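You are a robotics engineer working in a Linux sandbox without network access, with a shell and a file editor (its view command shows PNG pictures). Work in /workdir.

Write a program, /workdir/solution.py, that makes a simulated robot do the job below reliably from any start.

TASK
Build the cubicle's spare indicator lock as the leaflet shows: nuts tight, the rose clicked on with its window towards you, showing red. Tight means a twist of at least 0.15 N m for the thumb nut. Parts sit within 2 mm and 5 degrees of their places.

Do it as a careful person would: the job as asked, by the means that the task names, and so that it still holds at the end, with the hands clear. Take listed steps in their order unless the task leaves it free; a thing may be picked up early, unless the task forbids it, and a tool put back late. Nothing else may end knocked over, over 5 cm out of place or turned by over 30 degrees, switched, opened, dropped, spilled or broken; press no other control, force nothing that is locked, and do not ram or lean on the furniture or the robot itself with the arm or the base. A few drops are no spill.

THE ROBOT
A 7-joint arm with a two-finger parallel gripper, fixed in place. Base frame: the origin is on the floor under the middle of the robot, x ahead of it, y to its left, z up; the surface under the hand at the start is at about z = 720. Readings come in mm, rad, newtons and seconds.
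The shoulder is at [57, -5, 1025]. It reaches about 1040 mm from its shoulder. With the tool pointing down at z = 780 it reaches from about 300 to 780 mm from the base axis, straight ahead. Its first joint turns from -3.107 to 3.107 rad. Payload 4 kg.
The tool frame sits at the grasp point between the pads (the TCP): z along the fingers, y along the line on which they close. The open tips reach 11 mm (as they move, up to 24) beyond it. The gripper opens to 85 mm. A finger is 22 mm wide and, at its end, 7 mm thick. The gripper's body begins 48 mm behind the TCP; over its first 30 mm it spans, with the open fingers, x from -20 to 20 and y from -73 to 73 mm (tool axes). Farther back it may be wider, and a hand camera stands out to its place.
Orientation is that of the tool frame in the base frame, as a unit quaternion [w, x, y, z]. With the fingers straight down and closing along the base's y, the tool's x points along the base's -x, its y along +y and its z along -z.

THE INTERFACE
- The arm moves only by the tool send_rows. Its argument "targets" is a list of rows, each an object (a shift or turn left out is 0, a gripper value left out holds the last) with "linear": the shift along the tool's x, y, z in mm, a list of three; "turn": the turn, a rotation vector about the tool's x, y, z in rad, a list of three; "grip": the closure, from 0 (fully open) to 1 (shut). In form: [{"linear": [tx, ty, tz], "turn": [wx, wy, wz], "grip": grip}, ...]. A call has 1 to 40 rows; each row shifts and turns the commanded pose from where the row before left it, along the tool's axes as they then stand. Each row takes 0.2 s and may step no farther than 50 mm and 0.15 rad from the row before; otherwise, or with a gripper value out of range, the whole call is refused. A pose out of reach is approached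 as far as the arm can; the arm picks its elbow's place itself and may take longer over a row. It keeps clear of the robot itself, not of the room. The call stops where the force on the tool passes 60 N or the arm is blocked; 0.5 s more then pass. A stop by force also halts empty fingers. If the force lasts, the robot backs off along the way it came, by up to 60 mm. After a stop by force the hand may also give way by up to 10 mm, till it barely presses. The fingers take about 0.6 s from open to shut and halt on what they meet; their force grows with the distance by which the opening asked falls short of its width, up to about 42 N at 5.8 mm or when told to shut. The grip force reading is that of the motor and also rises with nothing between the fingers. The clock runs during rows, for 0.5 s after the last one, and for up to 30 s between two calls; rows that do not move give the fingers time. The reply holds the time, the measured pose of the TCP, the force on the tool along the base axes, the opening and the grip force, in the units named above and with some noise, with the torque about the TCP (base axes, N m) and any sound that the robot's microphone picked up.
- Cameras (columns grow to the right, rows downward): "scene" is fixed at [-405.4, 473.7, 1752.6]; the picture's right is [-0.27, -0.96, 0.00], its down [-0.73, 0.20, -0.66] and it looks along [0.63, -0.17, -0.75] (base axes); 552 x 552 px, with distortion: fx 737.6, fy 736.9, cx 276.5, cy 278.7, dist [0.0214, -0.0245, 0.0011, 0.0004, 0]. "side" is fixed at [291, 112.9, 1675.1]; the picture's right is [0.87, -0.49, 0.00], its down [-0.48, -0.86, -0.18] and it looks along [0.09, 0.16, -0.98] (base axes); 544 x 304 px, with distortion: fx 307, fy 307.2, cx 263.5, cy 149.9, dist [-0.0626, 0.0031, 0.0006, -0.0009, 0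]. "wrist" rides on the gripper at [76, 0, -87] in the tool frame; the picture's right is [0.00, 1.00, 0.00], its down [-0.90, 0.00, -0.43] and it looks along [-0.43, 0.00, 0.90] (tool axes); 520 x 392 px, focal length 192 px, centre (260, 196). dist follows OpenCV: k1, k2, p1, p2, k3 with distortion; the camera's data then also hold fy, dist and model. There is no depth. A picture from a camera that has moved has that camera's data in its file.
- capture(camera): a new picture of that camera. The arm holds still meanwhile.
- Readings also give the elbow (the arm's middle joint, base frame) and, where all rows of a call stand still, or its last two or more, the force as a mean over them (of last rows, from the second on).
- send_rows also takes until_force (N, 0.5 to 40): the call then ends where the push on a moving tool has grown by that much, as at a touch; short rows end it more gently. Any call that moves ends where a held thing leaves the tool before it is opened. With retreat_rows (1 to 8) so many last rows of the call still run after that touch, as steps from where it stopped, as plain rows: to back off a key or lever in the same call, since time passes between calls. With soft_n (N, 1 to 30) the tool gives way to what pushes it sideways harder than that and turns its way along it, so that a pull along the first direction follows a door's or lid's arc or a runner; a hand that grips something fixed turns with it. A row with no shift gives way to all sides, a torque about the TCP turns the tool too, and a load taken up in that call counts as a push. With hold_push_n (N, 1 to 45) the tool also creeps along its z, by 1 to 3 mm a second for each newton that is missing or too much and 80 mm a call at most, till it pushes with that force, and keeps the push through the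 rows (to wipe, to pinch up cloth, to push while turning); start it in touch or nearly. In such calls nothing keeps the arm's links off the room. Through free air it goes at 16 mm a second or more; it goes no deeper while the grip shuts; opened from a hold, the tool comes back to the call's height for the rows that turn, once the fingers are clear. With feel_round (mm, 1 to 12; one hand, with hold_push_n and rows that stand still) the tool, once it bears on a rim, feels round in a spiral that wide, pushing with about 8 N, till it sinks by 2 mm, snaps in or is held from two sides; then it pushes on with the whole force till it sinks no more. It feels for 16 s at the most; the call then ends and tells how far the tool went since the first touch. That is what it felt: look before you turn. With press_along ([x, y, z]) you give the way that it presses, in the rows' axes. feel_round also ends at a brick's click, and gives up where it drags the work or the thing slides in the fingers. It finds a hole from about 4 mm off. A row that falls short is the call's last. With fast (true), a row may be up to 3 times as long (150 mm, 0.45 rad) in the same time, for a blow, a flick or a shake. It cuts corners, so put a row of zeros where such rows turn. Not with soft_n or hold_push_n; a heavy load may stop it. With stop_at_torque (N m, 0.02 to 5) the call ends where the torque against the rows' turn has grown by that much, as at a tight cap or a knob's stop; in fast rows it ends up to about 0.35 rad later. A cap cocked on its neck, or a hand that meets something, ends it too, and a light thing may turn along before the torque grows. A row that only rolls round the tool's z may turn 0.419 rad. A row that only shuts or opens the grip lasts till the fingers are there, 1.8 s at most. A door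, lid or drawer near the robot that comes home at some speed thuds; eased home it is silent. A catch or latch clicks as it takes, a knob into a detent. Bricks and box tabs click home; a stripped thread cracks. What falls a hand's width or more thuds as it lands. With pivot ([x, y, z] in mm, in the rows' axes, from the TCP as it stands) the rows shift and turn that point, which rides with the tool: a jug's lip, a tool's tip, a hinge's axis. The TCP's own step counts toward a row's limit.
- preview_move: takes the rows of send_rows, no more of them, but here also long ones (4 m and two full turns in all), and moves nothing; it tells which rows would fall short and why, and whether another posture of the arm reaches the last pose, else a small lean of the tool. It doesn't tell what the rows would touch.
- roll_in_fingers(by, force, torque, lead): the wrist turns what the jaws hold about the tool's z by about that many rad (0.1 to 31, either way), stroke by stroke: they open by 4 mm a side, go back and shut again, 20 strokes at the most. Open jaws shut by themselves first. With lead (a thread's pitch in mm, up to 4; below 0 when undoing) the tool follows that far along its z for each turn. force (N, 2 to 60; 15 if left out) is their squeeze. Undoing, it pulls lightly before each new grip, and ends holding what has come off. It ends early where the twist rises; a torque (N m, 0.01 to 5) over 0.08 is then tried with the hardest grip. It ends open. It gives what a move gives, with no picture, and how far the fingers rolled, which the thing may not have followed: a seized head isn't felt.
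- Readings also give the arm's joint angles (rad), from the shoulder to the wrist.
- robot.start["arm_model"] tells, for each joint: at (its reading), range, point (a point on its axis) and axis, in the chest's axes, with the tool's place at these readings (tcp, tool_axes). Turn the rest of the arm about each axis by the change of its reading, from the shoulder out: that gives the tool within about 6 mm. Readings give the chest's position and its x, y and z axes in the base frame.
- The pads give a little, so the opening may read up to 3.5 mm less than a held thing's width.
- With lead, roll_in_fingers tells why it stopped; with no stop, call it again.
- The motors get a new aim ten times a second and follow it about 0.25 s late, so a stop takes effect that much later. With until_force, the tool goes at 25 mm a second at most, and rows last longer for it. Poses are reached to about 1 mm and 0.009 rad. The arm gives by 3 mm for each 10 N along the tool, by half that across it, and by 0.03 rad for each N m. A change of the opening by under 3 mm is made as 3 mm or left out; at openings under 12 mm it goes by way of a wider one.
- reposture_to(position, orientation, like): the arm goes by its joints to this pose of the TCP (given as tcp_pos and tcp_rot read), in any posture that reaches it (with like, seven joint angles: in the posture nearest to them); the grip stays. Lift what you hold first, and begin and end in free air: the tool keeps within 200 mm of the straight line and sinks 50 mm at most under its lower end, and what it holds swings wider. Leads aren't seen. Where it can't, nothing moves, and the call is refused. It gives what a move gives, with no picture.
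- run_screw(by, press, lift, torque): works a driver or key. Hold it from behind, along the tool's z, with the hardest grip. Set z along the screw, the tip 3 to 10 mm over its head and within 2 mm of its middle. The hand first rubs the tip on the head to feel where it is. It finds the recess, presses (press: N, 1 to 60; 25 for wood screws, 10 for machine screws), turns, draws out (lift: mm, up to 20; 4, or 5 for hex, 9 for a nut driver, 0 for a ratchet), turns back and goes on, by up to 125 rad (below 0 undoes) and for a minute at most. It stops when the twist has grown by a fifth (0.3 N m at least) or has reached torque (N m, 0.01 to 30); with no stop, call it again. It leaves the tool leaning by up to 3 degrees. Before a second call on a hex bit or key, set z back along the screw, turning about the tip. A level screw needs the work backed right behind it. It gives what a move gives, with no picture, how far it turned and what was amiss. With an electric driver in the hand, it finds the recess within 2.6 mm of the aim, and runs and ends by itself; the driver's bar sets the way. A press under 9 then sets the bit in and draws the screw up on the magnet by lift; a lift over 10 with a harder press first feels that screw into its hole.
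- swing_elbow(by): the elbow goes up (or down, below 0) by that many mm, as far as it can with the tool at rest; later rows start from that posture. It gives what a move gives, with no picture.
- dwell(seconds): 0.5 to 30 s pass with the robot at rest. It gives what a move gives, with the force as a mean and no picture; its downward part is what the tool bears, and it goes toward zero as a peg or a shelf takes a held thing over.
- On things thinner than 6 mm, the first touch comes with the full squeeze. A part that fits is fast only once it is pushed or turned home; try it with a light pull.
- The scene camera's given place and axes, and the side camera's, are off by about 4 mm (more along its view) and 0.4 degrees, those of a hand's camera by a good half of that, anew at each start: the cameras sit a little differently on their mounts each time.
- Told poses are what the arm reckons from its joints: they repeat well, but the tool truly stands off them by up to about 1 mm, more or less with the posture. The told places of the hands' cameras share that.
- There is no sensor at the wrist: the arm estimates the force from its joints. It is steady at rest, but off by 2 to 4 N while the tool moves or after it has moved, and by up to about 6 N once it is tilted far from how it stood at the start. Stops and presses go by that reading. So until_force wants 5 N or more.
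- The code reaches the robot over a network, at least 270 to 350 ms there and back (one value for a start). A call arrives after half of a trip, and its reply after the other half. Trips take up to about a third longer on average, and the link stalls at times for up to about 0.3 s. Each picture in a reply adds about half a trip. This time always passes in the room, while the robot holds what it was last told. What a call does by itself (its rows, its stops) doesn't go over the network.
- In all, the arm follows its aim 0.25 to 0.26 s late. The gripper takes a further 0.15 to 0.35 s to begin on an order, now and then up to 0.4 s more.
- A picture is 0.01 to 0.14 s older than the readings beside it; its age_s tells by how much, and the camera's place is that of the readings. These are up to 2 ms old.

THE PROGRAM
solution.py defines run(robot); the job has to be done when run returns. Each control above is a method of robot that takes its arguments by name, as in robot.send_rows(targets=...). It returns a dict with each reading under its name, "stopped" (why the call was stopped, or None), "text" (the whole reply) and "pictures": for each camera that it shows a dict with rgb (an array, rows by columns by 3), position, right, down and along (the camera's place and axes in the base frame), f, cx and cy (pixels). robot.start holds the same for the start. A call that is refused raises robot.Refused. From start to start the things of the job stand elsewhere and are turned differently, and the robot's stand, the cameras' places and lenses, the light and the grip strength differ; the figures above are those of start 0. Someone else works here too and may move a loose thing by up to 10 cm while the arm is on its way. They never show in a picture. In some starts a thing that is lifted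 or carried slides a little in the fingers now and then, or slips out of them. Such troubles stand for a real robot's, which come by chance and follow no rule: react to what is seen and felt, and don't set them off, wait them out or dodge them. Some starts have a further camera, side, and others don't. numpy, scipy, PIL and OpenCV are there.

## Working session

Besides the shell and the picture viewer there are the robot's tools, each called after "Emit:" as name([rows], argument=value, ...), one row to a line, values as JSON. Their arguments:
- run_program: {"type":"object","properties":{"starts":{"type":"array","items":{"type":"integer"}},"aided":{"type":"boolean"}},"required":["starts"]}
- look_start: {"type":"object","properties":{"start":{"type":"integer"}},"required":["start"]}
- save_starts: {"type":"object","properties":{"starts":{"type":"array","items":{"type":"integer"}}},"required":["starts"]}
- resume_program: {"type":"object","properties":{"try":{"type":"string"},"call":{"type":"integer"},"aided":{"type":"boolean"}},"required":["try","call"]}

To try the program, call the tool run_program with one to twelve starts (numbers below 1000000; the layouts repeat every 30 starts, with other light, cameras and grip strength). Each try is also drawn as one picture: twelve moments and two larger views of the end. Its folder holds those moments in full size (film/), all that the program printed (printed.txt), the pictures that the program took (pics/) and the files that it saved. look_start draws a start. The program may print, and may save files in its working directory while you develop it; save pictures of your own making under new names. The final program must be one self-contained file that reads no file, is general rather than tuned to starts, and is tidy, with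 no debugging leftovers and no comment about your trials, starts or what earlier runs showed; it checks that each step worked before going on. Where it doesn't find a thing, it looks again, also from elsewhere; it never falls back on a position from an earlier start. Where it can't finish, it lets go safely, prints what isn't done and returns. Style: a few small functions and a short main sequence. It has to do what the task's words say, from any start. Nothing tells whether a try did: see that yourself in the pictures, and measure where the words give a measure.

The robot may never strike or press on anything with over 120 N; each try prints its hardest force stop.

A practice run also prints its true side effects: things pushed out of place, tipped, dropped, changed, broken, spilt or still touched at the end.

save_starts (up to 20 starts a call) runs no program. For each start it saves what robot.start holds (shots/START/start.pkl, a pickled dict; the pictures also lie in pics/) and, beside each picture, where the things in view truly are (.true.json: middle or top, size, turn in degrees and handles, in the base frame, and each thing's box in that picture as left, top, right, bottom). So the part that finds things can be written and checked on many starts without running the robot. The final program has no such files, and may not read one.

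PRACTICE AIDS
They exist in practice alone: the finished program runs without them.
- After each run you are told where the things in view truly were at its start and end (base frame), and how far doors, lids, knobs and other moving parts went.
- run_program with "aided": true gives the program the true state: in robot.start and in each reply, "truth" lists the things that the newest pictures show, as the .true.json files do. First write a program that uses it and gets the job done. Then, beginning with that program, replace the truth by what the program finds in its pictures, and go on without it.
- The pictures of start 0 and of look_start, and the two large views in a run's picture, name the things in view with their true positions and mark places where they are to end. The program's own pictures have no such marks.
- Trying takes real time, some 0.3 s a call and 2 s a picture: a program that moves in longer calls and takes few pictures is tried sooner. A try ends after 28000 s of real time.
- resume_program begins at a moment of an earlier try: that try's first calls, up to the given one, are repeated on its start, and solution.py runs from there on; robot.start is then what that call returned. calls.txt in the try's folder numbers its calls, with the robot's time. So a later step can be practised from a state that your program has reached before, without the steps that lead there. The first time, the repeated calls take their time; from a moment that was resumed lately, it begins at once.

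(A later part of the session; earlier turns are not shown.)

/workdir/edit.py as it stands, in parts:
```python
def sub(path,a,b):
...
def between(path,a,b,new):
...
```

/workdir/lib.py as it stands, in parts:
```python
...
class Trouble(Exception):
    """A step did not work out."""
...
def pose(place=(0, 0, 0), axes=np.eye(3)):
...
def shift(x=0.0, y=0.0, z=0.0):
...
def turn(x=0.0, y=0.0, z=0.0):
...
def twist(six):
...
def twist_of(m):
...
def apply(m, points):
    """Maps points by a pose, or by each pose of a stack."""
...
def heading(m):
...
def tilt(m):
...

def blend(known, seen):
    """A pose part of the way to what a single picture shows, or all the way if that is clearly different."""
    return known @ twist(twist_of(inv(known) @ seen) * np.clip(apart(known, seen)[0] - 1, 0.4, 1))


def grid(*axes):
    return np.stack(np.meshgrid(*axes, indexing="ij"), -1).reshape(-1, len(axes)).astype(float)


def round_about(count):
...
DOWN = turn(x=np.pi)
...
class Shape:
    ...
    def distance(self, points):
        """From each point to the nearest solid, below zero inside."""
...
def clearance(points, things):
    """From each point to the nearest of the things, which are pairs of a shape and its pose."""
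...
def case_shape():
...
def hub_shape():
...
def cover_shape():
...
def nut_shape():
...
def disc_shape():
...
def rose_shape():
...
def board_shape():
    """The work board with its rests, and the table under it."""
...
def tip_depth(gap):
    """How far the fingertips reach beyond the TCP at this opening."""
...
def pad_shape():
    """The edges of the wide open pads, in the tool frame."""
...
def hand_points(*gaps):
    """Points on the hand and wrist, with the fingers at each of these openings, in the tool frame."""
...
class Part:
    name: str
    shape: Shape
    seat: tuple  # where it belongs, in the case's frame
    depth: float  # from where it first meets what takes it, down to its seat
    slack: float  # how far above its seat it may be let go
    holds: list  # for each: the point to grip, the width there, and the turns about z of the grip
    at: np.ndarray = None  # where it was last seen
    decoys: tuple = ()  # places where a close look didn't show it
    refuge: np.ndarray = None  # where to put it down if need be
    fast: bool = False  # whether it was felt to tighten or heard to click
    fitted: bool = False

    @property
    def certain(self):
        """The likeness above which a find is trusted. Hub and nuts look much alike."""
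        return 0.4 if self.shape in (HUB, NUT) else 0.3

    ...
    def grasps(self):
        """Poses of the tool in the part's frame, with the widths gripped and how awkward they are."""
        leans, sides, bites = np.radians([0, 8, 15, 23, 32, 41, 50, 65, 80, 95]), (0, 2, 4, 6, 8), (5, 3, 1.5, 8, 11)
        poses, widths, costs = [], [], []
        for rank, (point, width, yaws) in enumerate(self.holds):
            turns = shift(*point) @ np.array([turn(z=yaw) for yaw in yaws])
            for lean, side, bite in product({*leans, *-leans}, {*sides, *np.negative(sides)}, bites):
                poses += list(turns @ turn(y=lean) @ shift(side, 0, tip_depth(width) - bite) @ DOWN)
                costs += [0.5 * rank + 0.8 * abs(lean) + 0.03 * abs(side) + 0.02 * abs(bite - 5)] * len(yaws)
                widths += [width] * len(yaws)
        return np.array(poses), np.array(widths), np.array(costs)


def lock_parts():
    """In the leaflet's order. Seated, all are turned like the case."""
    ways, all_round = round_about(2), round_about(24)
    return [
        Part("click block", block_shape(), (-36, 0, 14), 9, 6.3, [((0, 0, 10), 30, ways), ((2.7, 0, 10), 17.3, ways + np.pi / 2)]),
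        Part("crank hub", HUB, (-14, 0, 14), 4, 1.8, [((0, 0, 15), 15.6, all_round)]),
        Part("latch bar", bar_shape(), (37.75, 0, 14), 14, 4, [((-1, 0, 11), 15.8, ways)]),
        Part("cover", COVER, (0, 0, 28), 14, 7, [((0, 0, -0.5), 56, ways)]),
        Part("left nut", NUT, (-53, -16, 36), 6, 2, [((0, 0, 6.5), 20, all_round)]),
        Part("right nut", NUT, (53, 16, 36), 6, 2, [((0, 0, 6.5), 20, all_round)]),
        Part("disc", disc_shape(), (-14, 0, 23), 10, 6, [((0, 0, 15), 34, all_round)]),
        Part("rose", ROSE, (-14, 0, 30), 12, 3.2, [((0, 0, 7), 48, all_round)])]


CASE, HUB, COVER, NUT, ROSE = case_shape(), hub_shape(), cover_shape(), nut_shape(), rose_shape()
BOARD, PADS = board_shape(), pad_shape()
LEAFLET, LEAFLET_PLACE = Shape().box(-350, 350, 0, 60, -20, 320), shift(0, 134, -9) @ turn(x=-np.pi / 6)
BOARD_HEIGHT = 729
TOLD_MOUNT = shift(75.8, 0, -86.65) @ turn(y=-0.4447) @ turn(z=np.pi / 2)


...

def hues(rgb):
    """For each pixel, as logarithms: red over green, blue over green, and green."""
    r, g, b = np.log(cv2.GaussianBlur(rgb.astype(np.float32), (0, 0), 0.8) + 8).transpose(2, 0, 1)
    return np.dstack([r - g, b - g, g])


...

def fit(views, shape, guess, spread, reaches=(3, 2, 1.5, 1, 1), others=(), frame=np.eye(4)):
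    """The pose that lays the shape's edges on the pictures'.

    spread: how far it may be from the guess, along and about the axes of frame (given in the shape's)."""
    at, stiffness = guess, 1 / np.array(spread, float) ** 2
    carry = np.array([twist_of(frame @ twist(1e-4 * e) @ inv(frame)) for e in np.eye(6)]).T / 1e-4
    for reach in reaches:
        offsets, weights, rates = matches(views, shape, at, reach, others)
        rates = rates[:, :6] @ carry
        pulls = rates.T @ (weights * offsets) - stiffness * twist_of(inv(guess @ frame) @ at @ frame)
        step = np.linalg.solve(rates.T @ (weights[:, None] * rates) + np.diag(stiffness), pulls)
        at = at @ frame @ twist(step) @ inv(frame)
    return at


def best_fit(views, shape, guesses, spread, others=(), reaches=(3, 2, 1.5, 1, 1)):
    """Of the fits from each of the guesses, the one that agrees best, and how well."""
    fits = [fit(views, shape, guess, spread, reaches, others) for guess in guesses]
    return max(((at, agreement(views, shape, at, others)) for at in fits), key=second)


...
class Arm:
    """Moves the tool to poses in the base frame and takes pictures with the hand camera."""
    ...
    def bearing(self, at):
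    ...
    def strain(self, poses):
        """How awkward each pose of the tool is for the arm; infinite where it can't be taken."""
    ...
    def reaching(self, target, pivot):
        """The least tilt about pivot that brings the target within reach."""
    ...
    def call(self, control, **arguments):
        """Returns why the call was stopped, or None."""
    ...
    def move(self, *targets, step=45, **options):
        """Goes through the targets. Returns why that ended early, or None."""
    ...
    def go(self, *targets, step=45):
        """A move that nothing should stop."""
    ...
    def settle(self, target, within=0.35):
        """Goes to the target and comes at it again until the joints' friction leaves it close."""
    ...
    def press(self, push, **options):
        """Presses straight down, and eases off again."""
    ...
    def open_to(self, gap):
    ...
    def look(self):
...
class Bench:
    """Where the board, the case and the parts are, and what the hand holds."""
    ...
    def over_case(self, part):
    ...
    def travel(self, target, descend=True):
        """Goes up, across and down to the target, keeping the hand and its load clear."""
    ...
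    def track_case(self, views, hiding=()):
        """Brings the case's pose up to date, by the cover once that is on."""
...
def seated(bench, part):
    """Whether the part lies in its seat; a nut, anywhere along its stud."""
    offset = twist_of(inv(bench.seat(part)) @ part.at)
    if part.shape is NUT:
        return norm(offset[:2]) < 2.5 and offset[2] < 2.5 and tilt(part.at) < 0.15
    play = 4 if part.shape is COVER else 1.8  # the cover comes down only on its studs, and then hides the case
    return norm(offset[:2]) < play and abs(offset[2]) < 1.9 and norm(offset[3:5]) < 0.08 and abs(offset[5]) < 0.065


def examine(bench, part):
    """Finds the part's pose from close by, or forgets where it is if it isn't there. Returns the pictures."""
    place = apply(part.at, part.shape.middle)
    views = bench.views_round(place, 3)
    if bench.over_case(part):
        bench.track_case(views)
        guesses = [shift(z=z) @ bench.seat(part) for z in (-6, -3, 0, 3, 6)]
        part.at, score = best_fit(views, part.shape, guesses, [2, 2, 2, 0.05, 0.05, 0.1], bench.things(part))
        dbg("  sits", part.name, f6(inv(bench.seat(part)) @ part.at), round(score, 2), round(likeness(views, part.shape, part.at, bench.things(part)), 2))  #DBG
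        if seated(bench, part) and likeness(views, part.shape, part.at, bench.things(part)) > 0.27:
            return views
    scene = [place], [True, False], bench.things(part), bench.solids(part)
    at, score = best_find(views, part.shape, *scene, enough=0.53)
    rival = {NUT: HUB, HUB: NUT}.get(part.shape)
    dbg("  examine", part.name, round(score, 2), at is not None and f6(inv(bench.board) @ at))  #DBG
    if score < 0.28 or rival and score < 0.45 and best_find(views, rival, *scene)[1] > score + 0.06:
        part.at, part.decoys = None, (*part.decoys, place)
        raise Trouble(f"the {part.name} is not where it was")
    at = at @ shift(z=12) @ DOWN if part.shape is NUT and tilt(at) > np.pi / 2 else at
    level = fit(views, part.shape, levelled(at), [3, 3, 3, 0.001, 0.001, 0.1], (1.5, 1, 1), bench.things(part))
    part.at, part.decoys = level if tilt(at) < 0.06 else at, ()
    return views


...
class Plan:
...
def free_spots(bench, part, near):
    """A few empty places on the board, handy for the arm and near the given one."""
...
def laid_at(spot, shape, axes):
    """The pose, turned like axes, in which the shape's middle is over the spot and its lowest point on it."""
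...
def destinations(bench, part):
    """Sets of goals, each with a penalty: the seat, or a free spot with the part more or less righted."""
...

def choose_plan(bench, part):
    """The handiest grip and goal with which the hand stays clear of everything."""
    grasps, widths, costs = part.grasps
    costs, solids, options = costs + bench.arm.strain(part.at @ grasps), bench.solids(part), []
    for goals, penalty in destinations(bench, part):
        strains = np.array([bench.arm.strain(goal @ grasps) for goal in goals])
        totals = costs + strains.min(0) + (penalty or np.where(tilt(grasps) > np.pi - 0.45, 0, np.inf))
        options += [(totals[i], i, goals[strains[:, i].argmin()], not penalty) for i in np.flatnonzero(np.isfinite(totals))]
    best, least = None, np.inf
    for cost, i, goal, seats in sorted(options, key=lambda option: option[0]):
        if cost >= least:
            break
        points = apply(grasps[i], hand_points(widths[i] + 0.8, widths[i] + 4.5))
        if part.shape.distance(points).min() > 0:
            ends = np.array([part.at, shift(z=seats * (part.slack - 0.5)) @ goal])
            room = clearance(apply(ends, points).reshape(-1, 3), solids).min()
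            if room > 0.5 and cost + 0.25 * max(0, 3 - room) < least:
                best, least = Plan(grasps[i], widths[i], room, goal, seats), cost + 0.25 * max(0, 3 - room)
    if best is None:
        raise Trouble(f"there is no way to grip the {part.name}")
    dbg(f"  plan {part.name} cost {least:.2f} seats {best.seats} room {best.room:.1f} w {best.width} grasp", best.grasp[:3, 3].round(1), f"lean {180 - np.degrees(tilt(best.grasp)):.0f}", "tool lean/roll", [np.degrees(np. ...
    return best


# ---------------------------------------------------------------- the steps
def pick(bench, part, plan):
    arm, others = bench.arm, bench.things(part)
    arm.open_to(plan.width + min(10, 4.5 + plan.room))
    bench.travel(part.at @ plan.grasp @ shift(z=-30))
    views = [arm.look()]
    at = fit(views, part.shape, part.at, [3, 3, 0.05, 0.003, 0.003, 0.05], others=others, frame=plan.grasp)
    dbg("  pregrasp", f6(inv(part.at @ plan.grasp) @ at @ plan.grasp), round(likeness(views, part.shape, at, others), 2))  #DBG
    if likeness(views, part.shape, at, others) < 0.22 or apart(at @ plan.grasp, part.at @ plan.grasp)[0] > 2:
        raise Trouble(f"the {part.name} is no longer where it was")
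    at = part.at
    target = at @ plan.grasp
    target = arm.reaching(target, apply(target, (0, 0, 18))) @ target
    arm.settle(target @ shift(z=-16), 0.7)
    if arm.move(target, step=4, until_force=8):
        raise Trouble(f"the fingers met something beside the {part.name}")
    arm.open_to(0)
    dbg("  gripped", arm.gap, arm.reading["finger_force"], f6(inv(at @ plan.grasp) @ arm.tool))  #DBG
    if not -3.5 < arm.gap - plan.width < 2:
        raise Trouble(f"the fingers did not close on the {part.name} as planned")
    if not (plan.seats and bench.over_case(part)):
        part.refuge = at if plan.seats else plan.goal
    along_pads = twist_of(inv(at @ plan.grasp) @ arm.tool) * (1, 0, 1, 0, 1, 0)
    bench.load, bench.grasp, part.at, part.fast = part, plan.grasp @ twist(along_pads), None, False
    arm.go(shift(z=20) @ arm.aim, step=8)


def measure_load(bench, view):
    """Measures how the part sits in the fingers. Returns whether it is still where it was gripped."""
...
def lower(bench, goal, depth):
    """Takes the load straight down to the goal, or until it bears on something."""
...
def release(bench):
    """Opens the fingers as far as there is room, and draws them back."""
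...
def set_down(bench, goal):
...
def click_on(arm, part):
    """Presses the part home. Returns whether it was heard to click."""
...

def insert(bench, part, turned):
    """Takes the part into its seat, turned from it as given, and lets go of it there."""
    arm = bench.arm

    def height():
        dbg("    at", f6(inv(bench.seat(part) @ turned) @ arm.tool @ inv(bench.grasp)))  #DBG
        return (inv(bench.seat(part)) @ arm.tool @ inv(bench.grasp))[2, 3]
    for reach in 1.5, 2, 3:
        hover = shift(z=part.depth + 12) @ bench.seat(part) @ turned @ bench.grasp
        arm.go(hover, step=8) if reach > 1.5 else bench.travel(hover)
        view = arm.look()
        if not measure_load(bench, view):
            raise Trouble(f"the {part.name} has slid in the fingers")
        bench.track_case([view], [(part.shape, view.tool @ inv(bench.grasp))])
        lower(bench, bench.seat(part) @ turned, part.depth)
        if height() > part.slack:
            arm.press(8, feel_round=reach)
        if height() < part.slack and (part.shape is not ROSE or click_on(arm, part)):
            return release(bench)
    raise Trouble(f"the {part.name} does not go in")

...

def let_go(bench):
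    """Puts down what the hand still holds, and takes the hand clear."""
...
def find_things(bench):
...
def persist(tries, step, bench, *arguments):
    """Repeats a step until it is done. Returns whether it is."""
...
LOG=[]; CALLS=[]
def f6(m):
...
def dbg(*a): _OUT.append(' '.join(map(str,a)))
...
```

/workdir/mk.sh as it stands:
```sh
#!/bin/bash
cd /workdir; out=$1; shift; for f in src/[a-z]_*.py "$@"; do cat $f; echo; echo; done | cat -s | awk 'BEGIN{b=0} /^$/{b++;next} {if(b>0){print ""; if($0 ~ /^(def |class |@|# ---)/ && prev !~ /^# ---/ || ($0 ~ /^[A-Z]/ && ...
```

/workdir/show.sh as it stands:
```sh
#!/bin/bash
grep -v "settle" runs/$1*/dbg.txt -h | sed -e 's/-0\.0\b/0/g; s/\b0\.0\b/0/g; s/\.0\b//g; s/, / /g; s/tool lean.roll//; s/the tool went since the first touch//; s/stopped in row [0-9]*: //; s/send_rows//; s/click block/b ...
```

```bash
cd /workdir && python3 - <<'E'
from edit import *
# blend
between('src/a_base.py','def blend(','def grid(','''def blend(known, seen):
    """A pose part of the way to what a single picture shows, or all the way if that is clearly different."""
    way = twist_of(inv(known) @ seen)
    return known @ twist(way * np.clip(norm(way * (1, 1, 1, 25, 25, 25)) - 1, 0.4, 1))


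''')
sub('src/d_vision.py','def fit(views, shape, guess, spread, reaches=(3, 2, 1.5, 1, 1), others','def fit(views, shape, guess, spread, reaches=REACHES, others')
sub('src/d_vision.py','''def best_fit(views, shape, guesses, spread, others=(), reaches=(3, 2, 1.5, 1, 1)):''','''def best_fit(views, shape, guesses, spread, others=()):''')
sub('src/d_vision.py','''fits = [fit(views, shape, guess, spread, reaches, others) for guess in guesses]''','''fits = [fit(views, shape, guess, spread, others=others) for guess in guesses]''')
sub('src/d_vision.py','''def hues(rgb):''','''REACHES = 3, 3, 2, 2, 2, 1.5, 1.5, 1, 1  # in pixels: how far each round of a fit looks for edges


def hues(rgb):''')
sub('src/g_bench.py','''guesses = [shift(z=z) @ bench.seat(part) for z in (-6, -3, 0, 3, 6)]''','''ways = [shift(z=z) for z in (-6, -3, 0, 3, 6)] + [turn(z=yaw) for yaw in (-0.12, 0.12)]
        guesses = [bench.seat(part) @ way for way in ways]''')
sub('src/g_bench.py','''    play = 4 if part.shape is COVER else 1.8  # the cover comes down only on its studs, and then hides the case
    return norm(offset[:2]) < play and abs(offset[2]) < 1.9 and norm(offset[3:5]) < 0.08 and abs(offset[5]) < 0.065''','''    play = 4 if part.shape is COVER else 1.8  # the cover comes down only on its studs, and then hides the case
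    skew = 0.1 if part.shape is HUB else 0.06  # the disc will turn the hub straight
    return norm(offset[:2]) < play and abs(offset[2]) < 1.9 and norm(offset[3:5]) < 0.08 and abs(offset[5]) < skew''')
# parts
sub('src/c_parts.py','''0.02 * abs(bite - 5)] * len(yaws)''','''0.02 * abs(bite - 5) + 0.3 * (bite < 2)] * len(yaws)''')
sub('src/c_parts.py','''    refuge: np.ndarray''','''    misses: tuple = ()  # poses of the tool in which a grip on it failed
    refuge: np.ndarray''')
sub('src/c_parts.py','''[((0, 0, -0.5), 56, ways)]),''','''[((0, 0, -0.5), 56, ways), ((-14, 0, 3.6), 41.2, round_about(4))]),''')
sub('src/c_parts.py','Part("disc", disc_shape(),','Part("disc", DISC,')
sub('src/c_parts.py','''CASE, HUB, COVER, NUT, ROSE = case_shape(), hub_shape(), cover_shape(), nut_shape(), rose_shape()
BOARD, PADS = board_shape(), pad_shape()''','''CASE, HUB, COVER, NUT = case_shape(), hub_shape(), cover_shape(), nut_shape()
DISC, ROSE, BOARD, PADS = disc_shape(), rose_shape(), board_shape(), pad_shape()''')
# plan
between('src/h_plan.py','def choose_plan(','    if best is None:','''def choose_plan(bench, part):
    """The handiest grip and goal with which the hand stays clear of everything."""
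    grasps, widths, costs = part.grasps
    tools, solids, options = part.at @ grasps, bench.solids(part), []
    costs = costs + bench.arm.strain(tools)
    for miss in part.misses:
        costs += 0.5 * (norm((tools - miss)[:, :3, :3], axis=(1, 2)) < 0.3)
    for goals, penalty in destinations(bench, part):
        strains = np.array([bench.arm.strain(goal @ grasps) for goal in goals])
        totals = costs + strains.min(0) + (penalty or np.where(tilt(grasps) > np.pi - 0.45, 0, np.inf))
        options += [(totals[i], i, goals[strains[:, i].argmin()], not penalty) for i in np.flatnonzero(np.isfinite(totals))]
    best, least = None, np.inf
    for cost, i, goal, seats in sorted(options, key=lambda option: option[0]):
        if cost >= least:
            break
        points = apply(grasps[i], hand_points(widths[i] + 0.8, widths[i] + 4.5))
        if part.shape.distance(points).min() > 0:
            ends = np.array([part.at, shift(z=seats * (part.slack - 0.5)) @ goal])
            room = clearance(apply(ends, points).reshape(-1, 3), solids).min()
            grazes = part.shape.distance(apply(grasps[i] @ shift(z=2), hand_points(widths[i] + 4.5, widths[i] + 10))).min() < 0.5
            cost += 0.25 * max(0, 3 - room) + 1.5 * grazes
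            if room > 0.5 and cost < least:
                best, least = Plan(grasps[i], widths[i], room, goal, seats), cost
''')
# pick
between('src/i_steps.py','    at = part.at\n    target = at','    arm.go(shift(z=20) @ arm.aim, step=8)','''    planned = part.at @ plan.grasp
    target = arm.reaching(planned, apply(planned, (0, 0, 18))) @ planned
    part.misses += (planned,)
    arm.settle(target @ shift(z=-16), 0.7)
    if arm.move(target, step=4, until_force=8) or (inv(target) @ arm.tool)[2, 3] < -2:
        raise Trouble(f"the fingers met something beside the {part.name}")
    arm.open_to(0)
    dbg("  gripped", arm.gap, arm.reading["finger_force"], f6(inv(planned) @ arm.tool))  #DBG
    if not -3.5 < arm.gap - plan.width < 2:
        raise Trouble(f"the fingers did not close on the {part.name} as planned")
    if not (plan.seats and bench.over_case(part)):
        part.refuge = part.at if plan.seats else plan.goal
    along_pads = twist_of(inv(planned) @ arm.tool) * (1, 0, 1, 0, 1, 0)
    bench.load, bench.grasp = part, plan.grasp @ twist(along_pads)
    part.at, part.fast, part.misses = None, False, part.misses[:-1]
''')
# insert
between('src/i_steps.py','def insert(','def let_go(','''def centre_hub(bench):
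    """Turns the held disc to and fro, which leaves the hub in the middle of the play on its stem."""
    seat = shift(z=1.5) @ bench.seat(bench.load)
    here = shift(*(bench.arm.tool @ inv(bench.grasp))[:2, 3] - seat[:2, 3]) @ seat
    for yaw in 0.11, -0.045, 0:
        target = here @ turn(z=yaw) @ bench.grasp
        bench.arm.go(bench.arm.reaching(target, here[:3, 3]) @ target)


def insert(bench, part, turned):
    """Takes the part into its seat, turned from it as given, and lets go of it there."""
    arm = bench.arm

    def height():
        dbg("    at", f6(inv(bench.seat(part) @ turned) @ arm.tool @ inv(bench.grasp)))  #DBG
        return (inv(bench.seat(part)) @ arm.tool @ inv(bench.grasp))[2, 3]
    for reach, skew in (1.5, 0), (2, 0.1), (3, -0.1):
        hover = shift(z=part.depth + 12) @ bench.seat(part) @ turned @ bench.grasp
        arm.go(hover, step=8) if skew else bench.travel(hover)
        view = arm.look()
        if not measure_load(bench, view):
            raise Trouble(f"the {part.name} has slid in the fingers")
        bench.track_case([view], [(part.shape, view.tool @ inv(bench.grasp))])
        lower(bench, bench.seat(part) @ turned @ turn(z=skew * (part.shape is DISC)), part.depth)
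        if height() > part.slack:
            arm.press(8, feel_round=reach)
        if height() < part.slack and (part.shape is not ROSE or click_on(arm, part)):
            if part.shape is DISC:
                centre_hub(bench)
            return release(bench)
    raise Trouble(f"the {part.name} does not go in")


def tighten(bench, part):
    """Rolls the nut down its stud until the twist rises; first back a little if it jammed before."""
    arm, place = bench.arm, apply(bench.seat(part), (0, 0, tip_depth(20) - 1))
    astride = pose(place) @ turn(z=arm.bearing(pose(place)) + 1.2) @ DOWN
    astride = arm.reaching(astride, place - (0, 0, 16)) @ astride

    def roll(by, **options):
        arm.go(shift(z=18) @ astride)
        arm.settle(astride, 0.6)
        stopped = arm.call("roll_in_fingers", by=by, lead=float(np.sign(by)), **options)
        dbg("  rolled", arm.reading.get("fingers rolled"), stopped, arm.reading["time"], arm.reading["joint angles"])  #DBG
        arm.aim = arm.tool
        arm.go(shift(z=18) @ arm.aim, step=8)
        return stopped

    arm.open_to(31)
    bench.travel(shift(z=18) @ astride)
    if part.fast:
        roll(-3, force=30)
    stops = (roll(15, force=20, torque=NUT_TORQUE) for _ in range(3))
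    part.fast = "twist" in next(filter(None, stops), "")


''')
sub('src/c_parts.py','BOARD_HEIGHT = 729\n','BOARD_HEIGHT = 729\nNUT_TORQUE = 0.23  # N m: well over the 0.15 asked, and under what makes the fingers slip\n')
E
cat > exp3.py <<'E'
def tru(b,w):
    b.arm.look(); return [(t['centre'],t['yaw'],t['tilt']) for t in LOG[-1]['truth'] if w in t['name']]
def _run(robot):
    b=Bench(Arm(robot)); arm=b.arm; find_things(b); c=b.parts[3]
    for ways in ((np.pi/2,-np.pi/2),(0,np.pi)):
      try:
        arm.open_to(85); examine(b,c)
        c.holds=[((-14,0,3.6),41.2,np.array(ways))]; c.__dict__.pop('grasps',None)
        plan=choose_plan(b,c); pick(b,c,plan); dbg('lifted',arm.gap,tru(b,'cover'))
        spot=free_spots(b,c,b.board[:3,3]); dbg('spots',spot)
        goal=laid_at(spot[0],c.shape,b.board[:3,:3]) if spot else c.refuge
        b.travel(shift(z=30)@goal@b.grasp); measure_load(b,arm.look()); dbg('carried',arm.gap,tru(b,'cover'))
        set_down(b,goal); dbg('down',tru(b,'cover'))
      except Trouble as e: dbg('T',e); let_go(b)
    try:
        arm.open_to(85); examine(b,c)
        g=shift(0,0,tip_depth(56)-0.4)@DOWN
        g=min((turn(z=a)@g for a in (0,np.pi)),key=lambda g: arm.strain(c.at@g))
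        plan=Plan(g,56,3,b.seat(c),True); pick(b,c,plan); dbg('lifted edges',arm.gap,tru(b,'cover'))
        insert(b,c,np.eye(4))
    except Trouble as e: dbg('T',e); let_go(b)
    persist(5,fit_part,b,c)
    n=b.parts[4]; persist(6,fit_part,b,n)
    place=apply(b.seat(n),(0,0,tip_depth(20)-1)); T=pose(place)@turn(z=arm.bearing(pose(place))+1)@DOWN
    arm.open_to(31); b.travel(shift(z=18)@T); arm.settle(T,0.5); arm.call('dwell',seconds=1); dbg('open',arm.reading['moment']); arm.open_to(0)
    for i in range(14):
        arm.call('send_rows',targets=[{'turn':[0,0,0.012 if i<10 else 0.03]}]+[{}]*3); dbg(i,arm.reading['moment'],round(heading(arm.tool),3),tru(b,'nut'),tru(b,'case') if i%4==1 else '')
    arm.open_to(31); arm.go(shift(z=25)@arm.aim)
E
./mk.sh lib.py tail.py; ./mk.sh solution.py tail.py exp3.py; python3 -c "import ast;ast.parse(open('solution.py').read())"; ./show.sh 017_start41 | cut -c1-200 | sed -n '14,75p'
```

```text
  find block 1 0.15 [-98.8 -143.2 0 0.2 -0.1 -67.4]
  find hub 2 0.23 [-287.9 -143.4 -0.6 -0.1 0.2 -80.6]
  find block 2 0.34 [-100.9 -140.8 4.5 62.1 92.5 -27.9]
== ['block'] t 85.7 call 32
    resync [1.1 -1.2 2.5 0.3 0 0]
  examine block 0.46 [-97.6 -142.7 -3.3 11.8 -24.9 122.1]
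  plan block cost 2.80 seats False room 3.1 w 30 grasp [ 2.6  0.  28.2] lean 8  [[17 19] [8 18]]
  pregrasp [0 -0.2 0 0 0 0.3] 0.44
  gripped 30 31.5 [0.7 -0.1 -0.5 0.1 0.1 -0.2]
  lowered [-0.4 0.4 4.7 0.2 0.3 0.1] [-2.3 0.4 1.4] True
== ['block'] t 164.9 call 56
  examine block 0.65 [-138.9 -57.4 0.2 0.1 -0.1 124.2]
  plan block cost 0.46 seats True room 1.5 w 30 grasp [ 0.   0.  31.9] lean 0  [[0 18] [0 -94]]
  pregrasp [0.1 0.1 0 0 0 0.2] 0.42
  gripped 30 31.9 [0.1 0.4 0.8 -0.2 -0.1 0.1]
  held 30 [-0.2 0 0 0 0 0.6] 0.38 [-1.1 0.1 0.5 0.2 1.4 0.2] 0.38 true [0.2 0 0.1] T0
  case 1 [-0.5 0 0 0 0 -0.1] 0.43 0.25
  lowered [0.2 0.5 9.2 0 -0.3 0.1] [-1.4 0.9 1.8] True
    at [0.2 0.5 9.2 0 -0.3 0.1]
   !call 76  207.2 [465.8 467.4 774.4] 30 SANK []
    pressed 8 {'feel_round': 1.5} [0.2 -1.5 1.2] SANK; the commanded pose is now the measured one [': [-0.2 -0.9 -8.6]']
    eased [0.1 -1 0.6] [0.1 -0.2 0 0 0 0]
    at [0.3 -0.1 0.4 0 -0.2 0.1]
== ['block'] t 213.4 call 81
  case 3 [0.4 -0.1 -0.3 0 0 0] 0.44 0.39
  sits block [0.2 0.2 0.5 -0.8 -1.4 0] 0.54 0.54
  case 3 [0 0 0 0 0 0] 0.44 0.45
== ['hub'] t 224.7 call 88
  case 8 [-0.1 -0.1 -0.1 0 0 0] 0.31 0.31
  case 3 [0.2 0.1 0.5 0 0 0] 0.41 0.39
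  find hub 1 0.24 [-289.9 -149.2 -9.1 0 0.2 -103.7]
  find hub 2 0.32 [-290.6 -145.1 -3.3 73.1 -57.2 60.6]
  examine hub 0.3 [-290.4 -142.8 0.5 76.5 -67.3 61.3]
  plan hub cost 5.42 seats False room 0.6 w 15.6 grasp [21.1 -0.  24.9] lean 50  [[46 141] [50 -115]]
  pregrasp [-0.1 -0.2 0 0 0 4] 0.27
  gripped 16 32 [-0.4 -0.4 -0.5 0 0 0.3]
   !call 126  341 [210.2 484.4 788.2] 0 the held thing left the tool []
Trouble: the move ended early: the held thing left the tool; the commanded pose is now the measured one.
== ['hub'] t 365.5 call 130
    resync [-0.6 -0.2 -2.8 0.2 -0.3 0]
  case 8 [-0.3 -0.2 0 0 0 0] 0.39 0.34
  case 3 [0.6 0.3 0.4 0 0 0] 0.45 0.35
  find hub 1 0.23 [-255.2 -126.2 -4.5 0 0 100.5]
  find hub 2 0.31 [-244 -126.1 2.6 -74 -34.7 111.9]
  on case 0 False
  examine hub 0.33 [-243.2 -122.1 9.5 -72.1 -81.5 85.6]
  plan hub cost 4.82 seats False room 2.3 w 15.6 grasp [ -5.  -18.7  28.1] lean 41  [[54 -108] [41 -92]]
  pregrasp [-0.4 -0.5 0 0 0 -0.3] 0.29
  gripped 16 31.9 [-0.2 0.6 0.4 -0.1 0.1 -0.2]
  lowered [-0.1 -0.3 4.2 -0.1 0.4 0] [-1.7 2.2 2.5] True
== ['hub'] t 503.8 call 176
  examine hub 0.46 [-136.6 -59.6 0.1 -0.1 -0.2 116.9]
  plan hub cost 0.00 seats True room 5 w 15.6 grasp [ 0.   0.  34.1] lean 0  [[0 11] [0 -92]]
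  pregrasp [0.2 0 0 0 0 1] 0.33
  gripped 16 32 [0.1 0.3 -0.7 0.3 0.2 -0.1]
   !call 192  540.8 [317.5 460.1 820.1] 0 the held thing left the tool []
Trouble: the move ended early: the held thing left the tool; the commanded pose is now the measured one.
== ['hub'] t 544.1 call 194
  case 8 [-0.5 -0.2 0.2 0 0 0] 0.33 0.3
  case 3 [0.4 0.3 0.5 0 0 0] 0.45 0.38
  find hub 1 0.42 [-136.1 -61.2 0.7 0.1 -0.1 106.2]
  examine hub 0.46 [-136 -61.5 0.2 0.1 -0.3 105.6]
```

Emit:
run_program(starts=[60,38], aided=true)

```text
start 60: the program ran to its end; ended at 631 s after 232 calls; force stops 0; side effects: none; picture: runs/018_start60/film.png
truly, at the start (base frame, mm): click block middle [564.0, 341.0, 735.0], turned -56.0 degrees; crank hub middle [176.0, 469.0, 738.0], turned 157.0 degrees; sliding latch bar middle [344.0, 476.0, 736.0], turned -116.0 degrees; cover plate middle [368.0, 318.0, 739.0], turned -45.0 degrees; red and blue indicator disc middle [448.0, 144.0, 729.0], turned 164.0 degrees; thumb nut middle [486.0, 249.0, 735.0], turned -132.0 degrees; thumb nut middle [530.0, 133.0, 735.0], turned -64.0 degrees; window rose middle [550.0, 226.0, 736.0], turned 126.0 degrees
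truly, at the end (base frame, mm): click block middle [564.0, 341.0, 735.0], turned -56.0 degrees; crank hub middle [176.0, 469.0, 738.0], turned 157.0 degrees; sliding latch bar middle [344.0, 476.0, 736.0], turned -116.0 degrees; cover plate middle [394.0, 344.0, 737.0], turned -44.0 degrees; red and blue indicator disc middle [448.0, 144.0, 729.0], turned 164.0 degrees; thumb nut middle [486.0, 249.0, 735.0], turned -132.0 degrees; thumb nut middle [407.0, 433.0, 765.0], turned -88.0 degrees; window rose middle [550.0, 226.0, 736.0], turned 126.0 degrees; lock case middle [456.0, 407.0, 750.0], turned -45.0 degrees; green work board middle [421.0, 371.0, 730.0], turned -45.0 degrees; lock leaflet middle [587.0, 537.0, 853.0], turned -45.0 degrees
Trouble: the fingers did not close on the cover as planned.
Trouble: the fingers did not close on the cover as planned.
Trouble: there is no way to grip the cover.
Trouble: there is no way to grip the cover.
Trouble: there is no way to grip the cover.
real 507 cpu 115 pics 74

start 38: the program ran to its end; ended at 792 s after 377 calls; force stops 0; side effects: none; picture: runs/018_start38/film.png
truly, at the start (base frame, mm): click block middle [483.0, 123.0, 735.0], turned 131.0 degrees; crank hub middle [374.0, -114.0, 738.0], turned 116.0 degrees; sliding latch bar middle [558.0, 69.0, 736.0], turned 38.0 degrees; cover plate middle [435.0, -85.0, 739.0], turned -90.0 degrees; red and blue indicator disc middle [419.0, 51.0, 738.0], turned 148.0 degrees; thumb nut middle [362.0, -248.0, 730.0], turned 65.0 degrees; thumb nut middle [581.0, -265.0, 735.0], turned 31.0 degrees; window rose middle [498.0, -320.0, 736.0], turned -152.0 degrees; lock case middle [560.0, -85.0, 750.0], turned -90.0 degrees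; green work board middle [510.0, -85.0, 730.0], turned -90.0 degrees; lock leaflet middle [745.0, -85.0, 853.0], turned -90.0 degrees
truly, at the end (base frame, mm): click block middle [483.0, 123.0, 735.0], turned 131.0 degrees; crank hub middle [374.0, -114.0, 738.0], turned 116.0 degrees; sliding latch bar middle [558.0, 69.0, 736.0], turned 38.0 degrees; cover plate middle [560.0, -85.0, 759.0], turned -90.0 degrees; red and blue indicator disc middle [419.0, 51.0, 738.0], turned 148.0 degrees; thumb nut middle [362.0, -248.0, 730.0], turned 65.0 degrees; thumb nut middle [544.0, -32.0, 770.0], turned 39.0 degrees; window rose middle [498.0, -320.0, 736.0], turned -152.0 degrees; lock case middle [560.0, -85.0, 750.0], turned -90.0 degrees; green work board middle [510.0, -85.0, 730.0], turned -90.0 degrees; lock leaflet middle [745.0, -85.0, 853.0], turned -90.0 degrees
Trouble: the case is not where it was.
Trouble: the case is not where it was.
Trouble: the case is not where it was.
Trouble: the case is not where it was.
Trouble: the case is not where it was.
real 584 cpu 159 pics 123
```

```bash
cd /workdir && ./show.sh 018_start60 | cut -c1-260 | sed -n '14,200p'; echo; ./show.sh 018_start38 | cut -c1-260 | sed -n '14,90p'
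```

```text
  examine cover 0.69 [-0.6 -74.8 7.6 -0.2 0 0.3]
  plan cover cost 2.16 seats True room 1.8 w 41.2 grasp [-14.    0.   24.3] lean 0  [[0 -2] [0 -2]]
  pregrasp [-0.1 0.2 0 0 -0.1 0.2] 0.68
   !call 46  120.2 [357.4 328.7 762.7] 0 the held thing left the tool []
  gripped 0 17.5 [0.1 -0.7 -1.7 0.3 0 0]
T the fingers did not close on the cover as planned
  examine cover 0.67 [-0.1 -73.7 7.8 0 0 0.4]
  plan cover cost 2.11 seats True room 2 w 41.2 grasp [-14.    0.   24.3] lean 0  [[0 -92] [0 -92]]
  pregrasp [-0.1 -0.1 0 0 0 0] 0.67
  gripped 0 22 [-0.1 0.3 -4.5 0.2 -0.2 0.1]
T the fingers did not close on the cover as planned
  examine cover 0.67 [-0.2 -59.8 7.8 0.1 -0.2 0.7]
  pregrasp [0.1 0.2 0 0 0 0] 0.68
  gripped 46.8 26.6 [-0.3 -2.9 -5.8 -0.2 -0.3 -0.3]
T the fingers did not close on the cover as planned
== ['cover'] t 185.1 call 80
  examine cover 0.65 [0 -71.5 7.6 -0.3 -0.1 1]
  plan cover cost 2.16 seats True room 1.9 w 41.2 grasp [-14.    0.   24.3] lean 0  [[0 88] [0 88]]
  pregrasp [0.1 0.2 0 0 0 -0.1] 0.61
  gripped 0 17.3 [-0.6 1.5 -4.7 -0.2 0.3 0]
Trouble: the fingers did not close on the cover as planned.
== ['cover'] t 213.3 call 96
  examine cover 0.66 [0.2 -55 7.6 -0.2 -0.1 -0.4]
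  plan cover cost 2.68 seats True room 1.7 w 41.2 grasp [-14.    0.   24.3] lean 0  [[0 87] [0 88]]
  pregrasp [0 0.2 0 0 0 0] 0.59
  gripped 5.6 25.4 [0.6 0.4 -2.5 -0.3 0.2 -0.2]
Trouble: the fingers did not close on the cover as planned.
== ['cover'] t 247.2 call 113
  examine cover 0.55 [-0.3 -39.4 5.6 -11.2 0.2 1.4]
Trouble: there is no way to grip the cover.
== ['cover'] t 275.8 call 122
  examine cover 0.58 [-0.3 -39.5 5.6 -11.4 0.2 1.4]
Trouble: there is no way to grip the cover.
== ['cover'] t 300.6 call 131
  examine cover 0.55 [-0.4 -39.5 5.4 -11.4 0.1 1.4]
Trouble: there is no way to grip the cover.
== ['left nut'] t 324.3 call 140
  examine left nut 0.67 [245.4 -91.1 -0.7 0.2 -0.4 25]
  plan left nut cost 0.08 seats True room 2.8 w 20 grasp [ 0.   0.  27.5] lean 0  [[0 -6] [0 -66]]
  pregrasp [0 0 0 0 0 0] 0.57
  gripped 20.8 27 [-0.5 0.1 -0.3 0.5 -0.1 0.2]
  held 20.8 [-0.2 -0.1 0 0 0 -0.1] 0.35 [-1.2 -0.2 0 -0.2 3 8.2] 0.40 true [0.5 0.9 -0.8] T0
  case 1 [-0.4 0.3 0 0 0 0.1] 0.55 0.33
  lowered [-0.1 0 -2.3 0 0.3 0.3] [-0.3 -1.2 3] False
    at [-0.1 0 -2.3 0 0.3 0.3]
    at [-0.1 0 -2.3 0 0.3 0.3]
== ['left nut'] t 372.3 call 164
  case 3 [0.1 0 -0.4 0 0 0] 0.55 0.52
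  sits left nut [0.2 -0.1 -1.4 -1.9 -0.4 6.9] 0.51 0.61
  rolled 14.992 None 458.4 [0.915 0.85 0.056 1.436 -0.079 0.853 -1.168]
  rolled 14.992 None 525.9 [0.951 0.859 0.119 1.424 -0.131 0.874 -1.127]
  rolled 6.999 TWIST 564.5 [1.192 0.897 0.539 1.449 -0.515 0.935 -2.398]
== ['left nut'] t 565.8 call 186
  case 3 [-0.4 -0.3 -0.1 0 0 -0.1] 0.56 0.45
  sits left nut [0.1 -0.1 -6.5 0.5 0.1 0] 0.48 0.6
  case 3 [0 0 0 0 0 0] 0.57 0.57
open [-0.12 0.1 -0.05]
0 [-0.1 0.23 0.11] 1.889 [([486 249 735] -132 0) ([407 433 765] -88 0)] 
1 [-0.1 0.24 0.13] 1.875 [([486 249 735] -132 0) ([407 433 765] -88 0)] [([456 407 750] -45 0)]
2 [-0.09 0.26 0.16] 1.865 [([486 249 735] -132 0) ([407 433 765] -88 0)] 
3 [-0.1 0.26 0.16] 1.855 [([486 249 735] -132 0) ([407 433 765] -88 0)] 
4 [-0.05 0.31 0.22] 1.843 [([486 249 735] -132 0) ([407 433 765] -88 0)] 
5 [-0.09 0.3 0.2] 1.832 [([486 249 735] -132 0) ([407 433 765] -88 0)] [([456 407 750] -45 0)]
6 [-0.12 0.18 0.18] 1.815 [([486 249 735] -132 0) ([407 433 765] -88 0)] 
7 [-0.06 0.21 0.18] 1.805 [([486 249 735] -132 0) ([407 433 765] -88 0)] 
8 [-0.1 0.2 0.16] 1.795 [([486 249 735] -132 0) ([407 433 765] -88 0)] 
9 [-0.05 0.14 0.18] 1.783 [([486 249 735] -132 0) ([407 433 765] -88 0)] [([456 407 750] -45 0)]
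10 [-0.06 0.1 0.17] 1.749 [([486 249 735] -132 0) ([407 433 765] -88 0)] 
11 [0 0.13 0.22] 1.721 [([486 249 735] -132 0) ([407 433 765] -88 0)] 
12 [0.03 0.08 0.16] 1.691 [([486 249 735] -132 0) ([407 433 765] -88 0)] 
13 [0.07 -0.03 0.09] 1.661 [([486 249 735] -132 0) ([407 433 765] -88 0)] [([456 407 750] -45 0)]
    resync [-0.1 0.3 -0.3 0 0.2 13.9]

  find bar 1 0.49 [-154 48.6 0.2 0.3 -0.5 127.8]
  find block 1 0.6 [-205.4 -24.8 0.2 1 -0.3 -138.8]
  examine cover 0.65 [0.5 -74.9 8.1 -0.6 -0.1 0.1]
  plan cover cost 2.04 seats True room 2.3 w 41.2 grasp [-14.    0.   24.3] lean 0  [[0 11] [0 8]]
  pregrasp [0.3 0.2 0 -0.1 -0.1 0] 0.7
   !call 46  126.7 [437.6 -70.5 765.7] 0 the held thing left the tool []
  gripped 0 33.7 [2.5 -1.1 -5 -0.1 0.5 0]
T the fingers did not close on the cover as planned
    resync [2.7 -1 -4.9 -0.2 0.4 0.1]
  examine cover 0.67 [13.1 -73.8 8 -0.2 0 0.3]
  plan cover cost 2.08 seats True room 2.2 w 41.2 grasp [-14.    0.   24.3] lean 0  [[0 -77] [0 -82]]
  pregrasp [-0.2 0 0 0 0 0] 0.66
  gripped 0 32.6 [0.7 -0.1 -4.9 0.1 -0.1 0.1]
T the fingers did not close on the cover as planned
  examine cover 0.63 [13.4 -63.5 8 -0.4 0 -1]
  pregrasp [-0.1 0.2 0 0 0.1 -0.1] 0.61
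  gripped 56.2 43.6 [-0.5 -0.3 0.2 0.3 -0.1 0]
lifted edges 56.2 [([447 -99 759] -91 0)]
  held 56.2 [0.2 0 0 0 0.1 0] 0.56 [0.1 0 0 0 0.3 0] 0.55 true [0 -0.6 -0.1] T0
  case 1 [0.1 -0.3 0 0 0 0] 0.3 0.23
  lowered [0.1 0.2 0.4 0.3 -0.1 -0.3] [0.9 -0.9 1.1] True
    at [0.1 0.2 0.4 0.3 -0.1 -0.3]
    at [0.1 0.2 0.4 0.3 -0.1 -0.3]
== ['cover'] t 205.1 call 88
  case 3 [0 -0.2 -0.5 0 0 0] 0.54 0.48
  sits cover [0.1 0.5 0.5 -0.5 -0.1 -0.1] 0.65 0.65
  case 3 [0.1 0.5 0.5 0 0 -0.1] 0.64 0.49
== ['left nut'] t 216 call 95
  examine left nut 0.64 [180.4 71.4 -0.1 0.1 0.4 -169.9]
  plan left nut cost 0.04 seats True room 3.4 w 20 grasp [ 0.   0.  27.5] lean 0  [[0 52] [0 -131]]
  pregrasp [0.1 0.1 0 0 0 0] 0.51
  gripped 20.9 44.3 [-0.6 -0.2 0.8 0 -0.1 -0.2]
  held 20.9 [0 0 0 0 0 0] 0.36 [-1.7 0 0.7 0 3.4 -0.2] 0.40 true [-0.5 0.2 -0.2] T0
  case 1 [-2.3 0.3 0 0 0 0.5] 0.08 0.04
Trouble: the case is not where it was.
  lowered [0 0.5 4 0.2 -0.1 0.2] [0.2 -0.2 0.3] True
== ['left nut'] t 281.5 call 122
  case 8 [-3.8 2.8 0 0 0 0.1] 0.06 0.04
rough case [0.3 50.7 -0.8 0 0.9 0.4] 0.28
  case 3 [0.3 -0.4 0.7 0 0 -0.4] 0.65 0.4
  examine left nut 0.67 [180.6 70.6 -0.3 0.2 -0.2 102.1]
  plan left nut cost 0.04 seats True room 3.2 w 20 grasp [ 0.   0.  27.5] lean 0  [[0 -36] [0 -131]]
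  pregrasp [0.3 0.3 0 0 0 0] 0.46
  gripped 20.5 43.8 [0.8 0.3 -0.5 0.4 -0.1 0.1]
  held 20.5 [0.5 0 0 0 0 0] 0.38 [-1.5 0 1 0 3.2 0.3] 0.43 true [0.5 0.2 0.1] T0
  case 1 [-1.7 -2.2 0 0 0 0.3] 0.08 0.03
Trouble: the case is not where it was.
  lowered [0.1 0 4 -0.2 -0.3 -0.4] [-1.3 0 -0.6] True
== ['left nut'] t 389.1 call 172
    resync [0.6 2.6 -1.1 -0.1 -0.1 -0.2]
  case 8 [3.4 -0.3 -0.1 0 0 -0.2] 0.05 0.03
rough case [0.4 50.4 -0.3 -0.3 0.4 0.2] 0.27
  case 3 [0.3 -0.1 0.1 0 0 -0.3] 0.62 0.52
  examine left nut 0.68 [180.6 70.7 -0.1 0.3 0 106.1]
  plan left nut cost 0.04 seats True room 3.4 w 20 grasp [ 0.   0.  27.5] lean 0  [[0 -32] [0 -131]]
  pregrasp [0 0 0 0 0 0] 0.46
  gripped 20.2 43.7 [0.4 0.2 -0.4 -0.1 -0.1 0]
  held 20.2 [0.1 0.1 0 0 0 0] 0.34 [-1.8 0 0.7 0 3.3 0.1] 0.38 true [0.4 0.3 0.2] T0
  case 1 [-2.1 -4.7 0 0 0 0.3] 0.1 0.04
Trouble: the case is not where it was.
  lowered [0.4 -0.2 3.7 0 0.2 -0.2] [-1 -0.8 -0.4] True
== ['left nut'] t 500.9 call 223
  case 8 [-3.4 2.8 0 0 0 -0.7] 0.06 0.03
rough case [0.1 50.9 -1.3 0.1 0.7 0.3] 0.28
  case 3 [0.6 -0.7 1.3 0 0 -0.5] 0.58 0.26
  examine left nut 0.67 [180.6 71 -0.1 -0.5 0.2 -93.9]
  plan left nut cost 0.04 seats True room 3.4 w 20 grasp [ 0.   0.  27.5] lean 0  [[0 128] [0 -131]]
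  pregrasp [0 0.1 0 0 0 0] 0.44
  gripped 20.9 44 [-0.2 -0.5 -0.3 0.1 0.1 -0.3]
  held 20.9 [0.1 0 0 0 0 0] 0.34 [-1.9 0 1.1 0 3.2 0] 0.39 true [-0.1 -0.1 -0.1] T0
  case 1 [-1.8 -2.8 0 0 0 0.3] 0.08 0.03
Trouble: the case is not where it was.
  lowered [-0.1 0.1 4.4 0 0.1 0] [-0.4 0.9 -0.1] True
== ['left nut'] t 617.4 call 274
  case 8 [-3.6 2.8 0 0 0 0.2] 0.06 0.03
rough case [0.7 50 0.8 -0.3 -0.2 0.4] 0.28
  case 3 [-0.2 0.3 -0.7 0 0 -0.6] 0.61 0.38
```

```bash
cd /workdir && cat mkresume.py; head -c 600 state.py; echo; tail -c 900 state.py; for s in 32 38 54 50; do ./show.sh 017_start$s | grep -m1 "== \['cover"; done
```

```text
"""usage: mkresume.py RUN CALL : state after the last capture at or before CALL -> state.py"""
import sys,pickle,base64,glob
import numpy as np
L=pickle.load(open(glob.glob(f'runs/{sys.argv[1]}*/log.pkl')[0],'rb')); n=int(sys.argv[2])
r=[r for r in L if r['n']>=n][0]
st=pickle.load(open(glob.glob('shots/*/start.pkl')[0],'rb'))
d=dict(mount=r['mount'].tolist(),board=r['board'].tolist(),case=r['case'].tolist(),parts={k:(None if a is None else a.tolist(),f) for k,(a,f) in r['parts'].items()},model=st['arm_model'])
open('state.py','w').write(f'''STATE={d!r}
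def find_things(b):
    b.arm.mount=np.array(STATE['mount']); b.board=np.array(STATE['board']); b.case=np.array(STATE['case'])
    for p in b.parts:
        a,p.fitted=STATE['parts'][p.name]; p.at=None if a is None else np.array(a)
    return True
_fp=fit_part
def fit_part(b,p): return p.fitted or _fp(b,p)
_ai=Arm.__init__
def _ai2(self,robot):
    robot.start.setdefault('arm_model',STATE['model']); _ai(self,robot)
Arm.__init__=_ai2
''')
print(r['n'],r['tag'],{k:f for k,(a,f) in r['parts'].items()})
STATE={'mount': [[0.004405651320901402, -0.9025442386554658, -0.43057460155734145, 75.2662705100058], [0.9999902603635, 0.0038628894991791923, 0.0021347746617834357, -1.059007531935994], [-0.0002634664648511927, -0.43057981299004466, 0.9025524667468812, -85.86153217097319], [0.0, 0.0, 0.0, 1.0]], 'board': [[0.7062987678163901, 0.7079138722711886, -5.201969344279253e-06, 526.0640193465396], [-0.7079138722893423, 0.706298767784269, -6.836087332069996e-06, 336.55869088241974], [-1.165216516513704e-06, 8.510866321365446e-06, 0.999999999963104, 727.6831716350738], [0.0, 0.0, 0.0, 1.0]], 'case': [[0
8, 325.6, 285.1], [412.7, 325.8, 117.6]], 'axis': [[0.0, 0.0, 1.0], [-0.6053, 0.796, 0.0], [-0.3464, -0.2634, -0.9003], [-0.7017, 0.7098, 0.0623], [-0.6649, -0.6837, 0.3007], [-0.7169, 0.6972, 0.0002], [-0.0003, -0.0007, 1.0]], 'slides': [False, False, False, False, False, False, False], 'tcp': [412.8, 325.9, -24.4], 'tool_axes': [[-1.0, 0.0002, -0.0003], [0.0002, 1.0, 0.0007], [0.0003, 0.0007, -1.0]]}}
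def find_things(b):
    b.arm.mount=np.array(STATE['mount']); b.board=np.array(STATE['board']); b.case=np.array(STATE['case'])
    for p in b.parts:
        a,p.fitted=STATE['parts'][p.name]; p.at=None if a is None else np.array(a)
    return True
_fp=fit_part
def fit_part(b,p): return p.fitted or _fp(b,p)
_ai=Arm.__init__
def _ai2(self,robot):
    robot.start.setdefault('arm_model',STATE['model']); _ai(self,robot)
Arm.__init__=_ai2
STATE['parts']['disc']=(STATE['parts']['disc'][0],True)
== ['cover'] t 322 call 127
== ['cover'] t 353.9 call 151
== ['cover'] t 449.9 call 177
== ['cover'] t 369 call 144
```

```bash
cd /workdir && python3 mkresume.py 017_start32 128 && cat > exp4.py <<'E'
def tru(b,w='cover'):
    b.arm.look(); return [(apply(inv(b.board),t['centre']).round(1).tolist(),t['yaw'],t['tilt']) for t in LOG[-1]['truth'] if w in t['name']]
def drag(b,c,way):
    arm=b.arm; arm.open_to(0)
    T=pose(apply(c.at,(-14,0,2))+(0,0,tip_depth(0)))@turn(z=heading(b.board)+np.pi/2)@DOWN
    b.travel(shift(z=12)@T); st=arm.move(shift(z=-6)@T,step=1,until_force=6); dbg('touch',f6(inv(T)@arm.tool),arm.reading['force'],st)
    st=arm.move(pose(way)@arm.aim,step=6,hold_push_n=7); dbg('dragged',f6(inv(T)@arm.tool),arm.reading['force'],st)
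    arm.aim=arm.tool; arm.go(shift(z=30)@arm.aim,step=8); c.at=pose(way)@c.at; dbg('after',tru(b))
def pinch(b,c,dig,under):
    arm=b.arm; arm.open_to(85); examine(b,c)
    g=shift(0,0,tip_depth(56)-dig)@DOWN
    g=min((turn(z=a)@g for a in (0,np.pi)),key=lambda g: arm.strain(c.at@g)); T=c.at@g
    arm.open_to(62); b.travel(T@shift(z=-30)); arm.settle(T@shift(z=-16),0.7); st=arm.move(T,step=4,until_force=12)
    dbg('PINCH',dig,under,'down',f6(inv(T)@arm.tool),arm.reading['force'],st)
    arm.open_to(56-under); dbg(' closed',arm.gap,arm.reading['finger_force'],f6(inv(T)@arm.tool),arm.reading['force'])
    try:
        arm.go(shift(z=15)@arm.aim,step=5); dbg(' lifted',arm.gap,arm.reading['finger_force'],tru(b))
        if under<3: arm.open_to(0); dbg(' full',arm.gap,arm.reading['finger_force'],tru(b))
        arm.move(shift(z=-14)@arm.aim,step=3,until_force=8)
    except Trouble as e: dbg('T',e)
    arm.open_to(66); arm.go(shift(z=25)@arm.aim,step=8)
def _run(robot):
    b=Bench(Arm(robot)); arm=b.arm; find_things(b); c=b.parts[3]
    arm.open_to(85); examine(b,c); plan=choose_plan(b,c); pick(b,c,plan)
    goal=b.board@shift(0,-38,12); b.travel(goal@b.grasp); c.at=goal; b.load=None; arm.open_to(70); arm.go(shift(z=25)@arm.aim); dbg('dropped',tru(b))
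    c.at=shift(z=-6)@c.at; arm.open_to(85); examine(b,c)
    drag(b,c,-165*b.board[:3,0]+15*b.board[:3,1])
    for dig,under in (0,2),(1.5,2),(3,2),(1.5,56),(-0.7,2),(-1.2,2):
        try: pinch(b,c,dig,under)
        except Trouble as e: dbg('T',e); break
E
./mk.sh solution.py tail.py state.py exp4.py
```

```text
130 ['look', 'view', 'views_round', 'examine', 'fit_part'] {'click block': True, 'crank hub': True, 'latch bar': True, 'cover': False, 'left nut': False, 'right nut': False, 'disc': False, 'rose': False}
```

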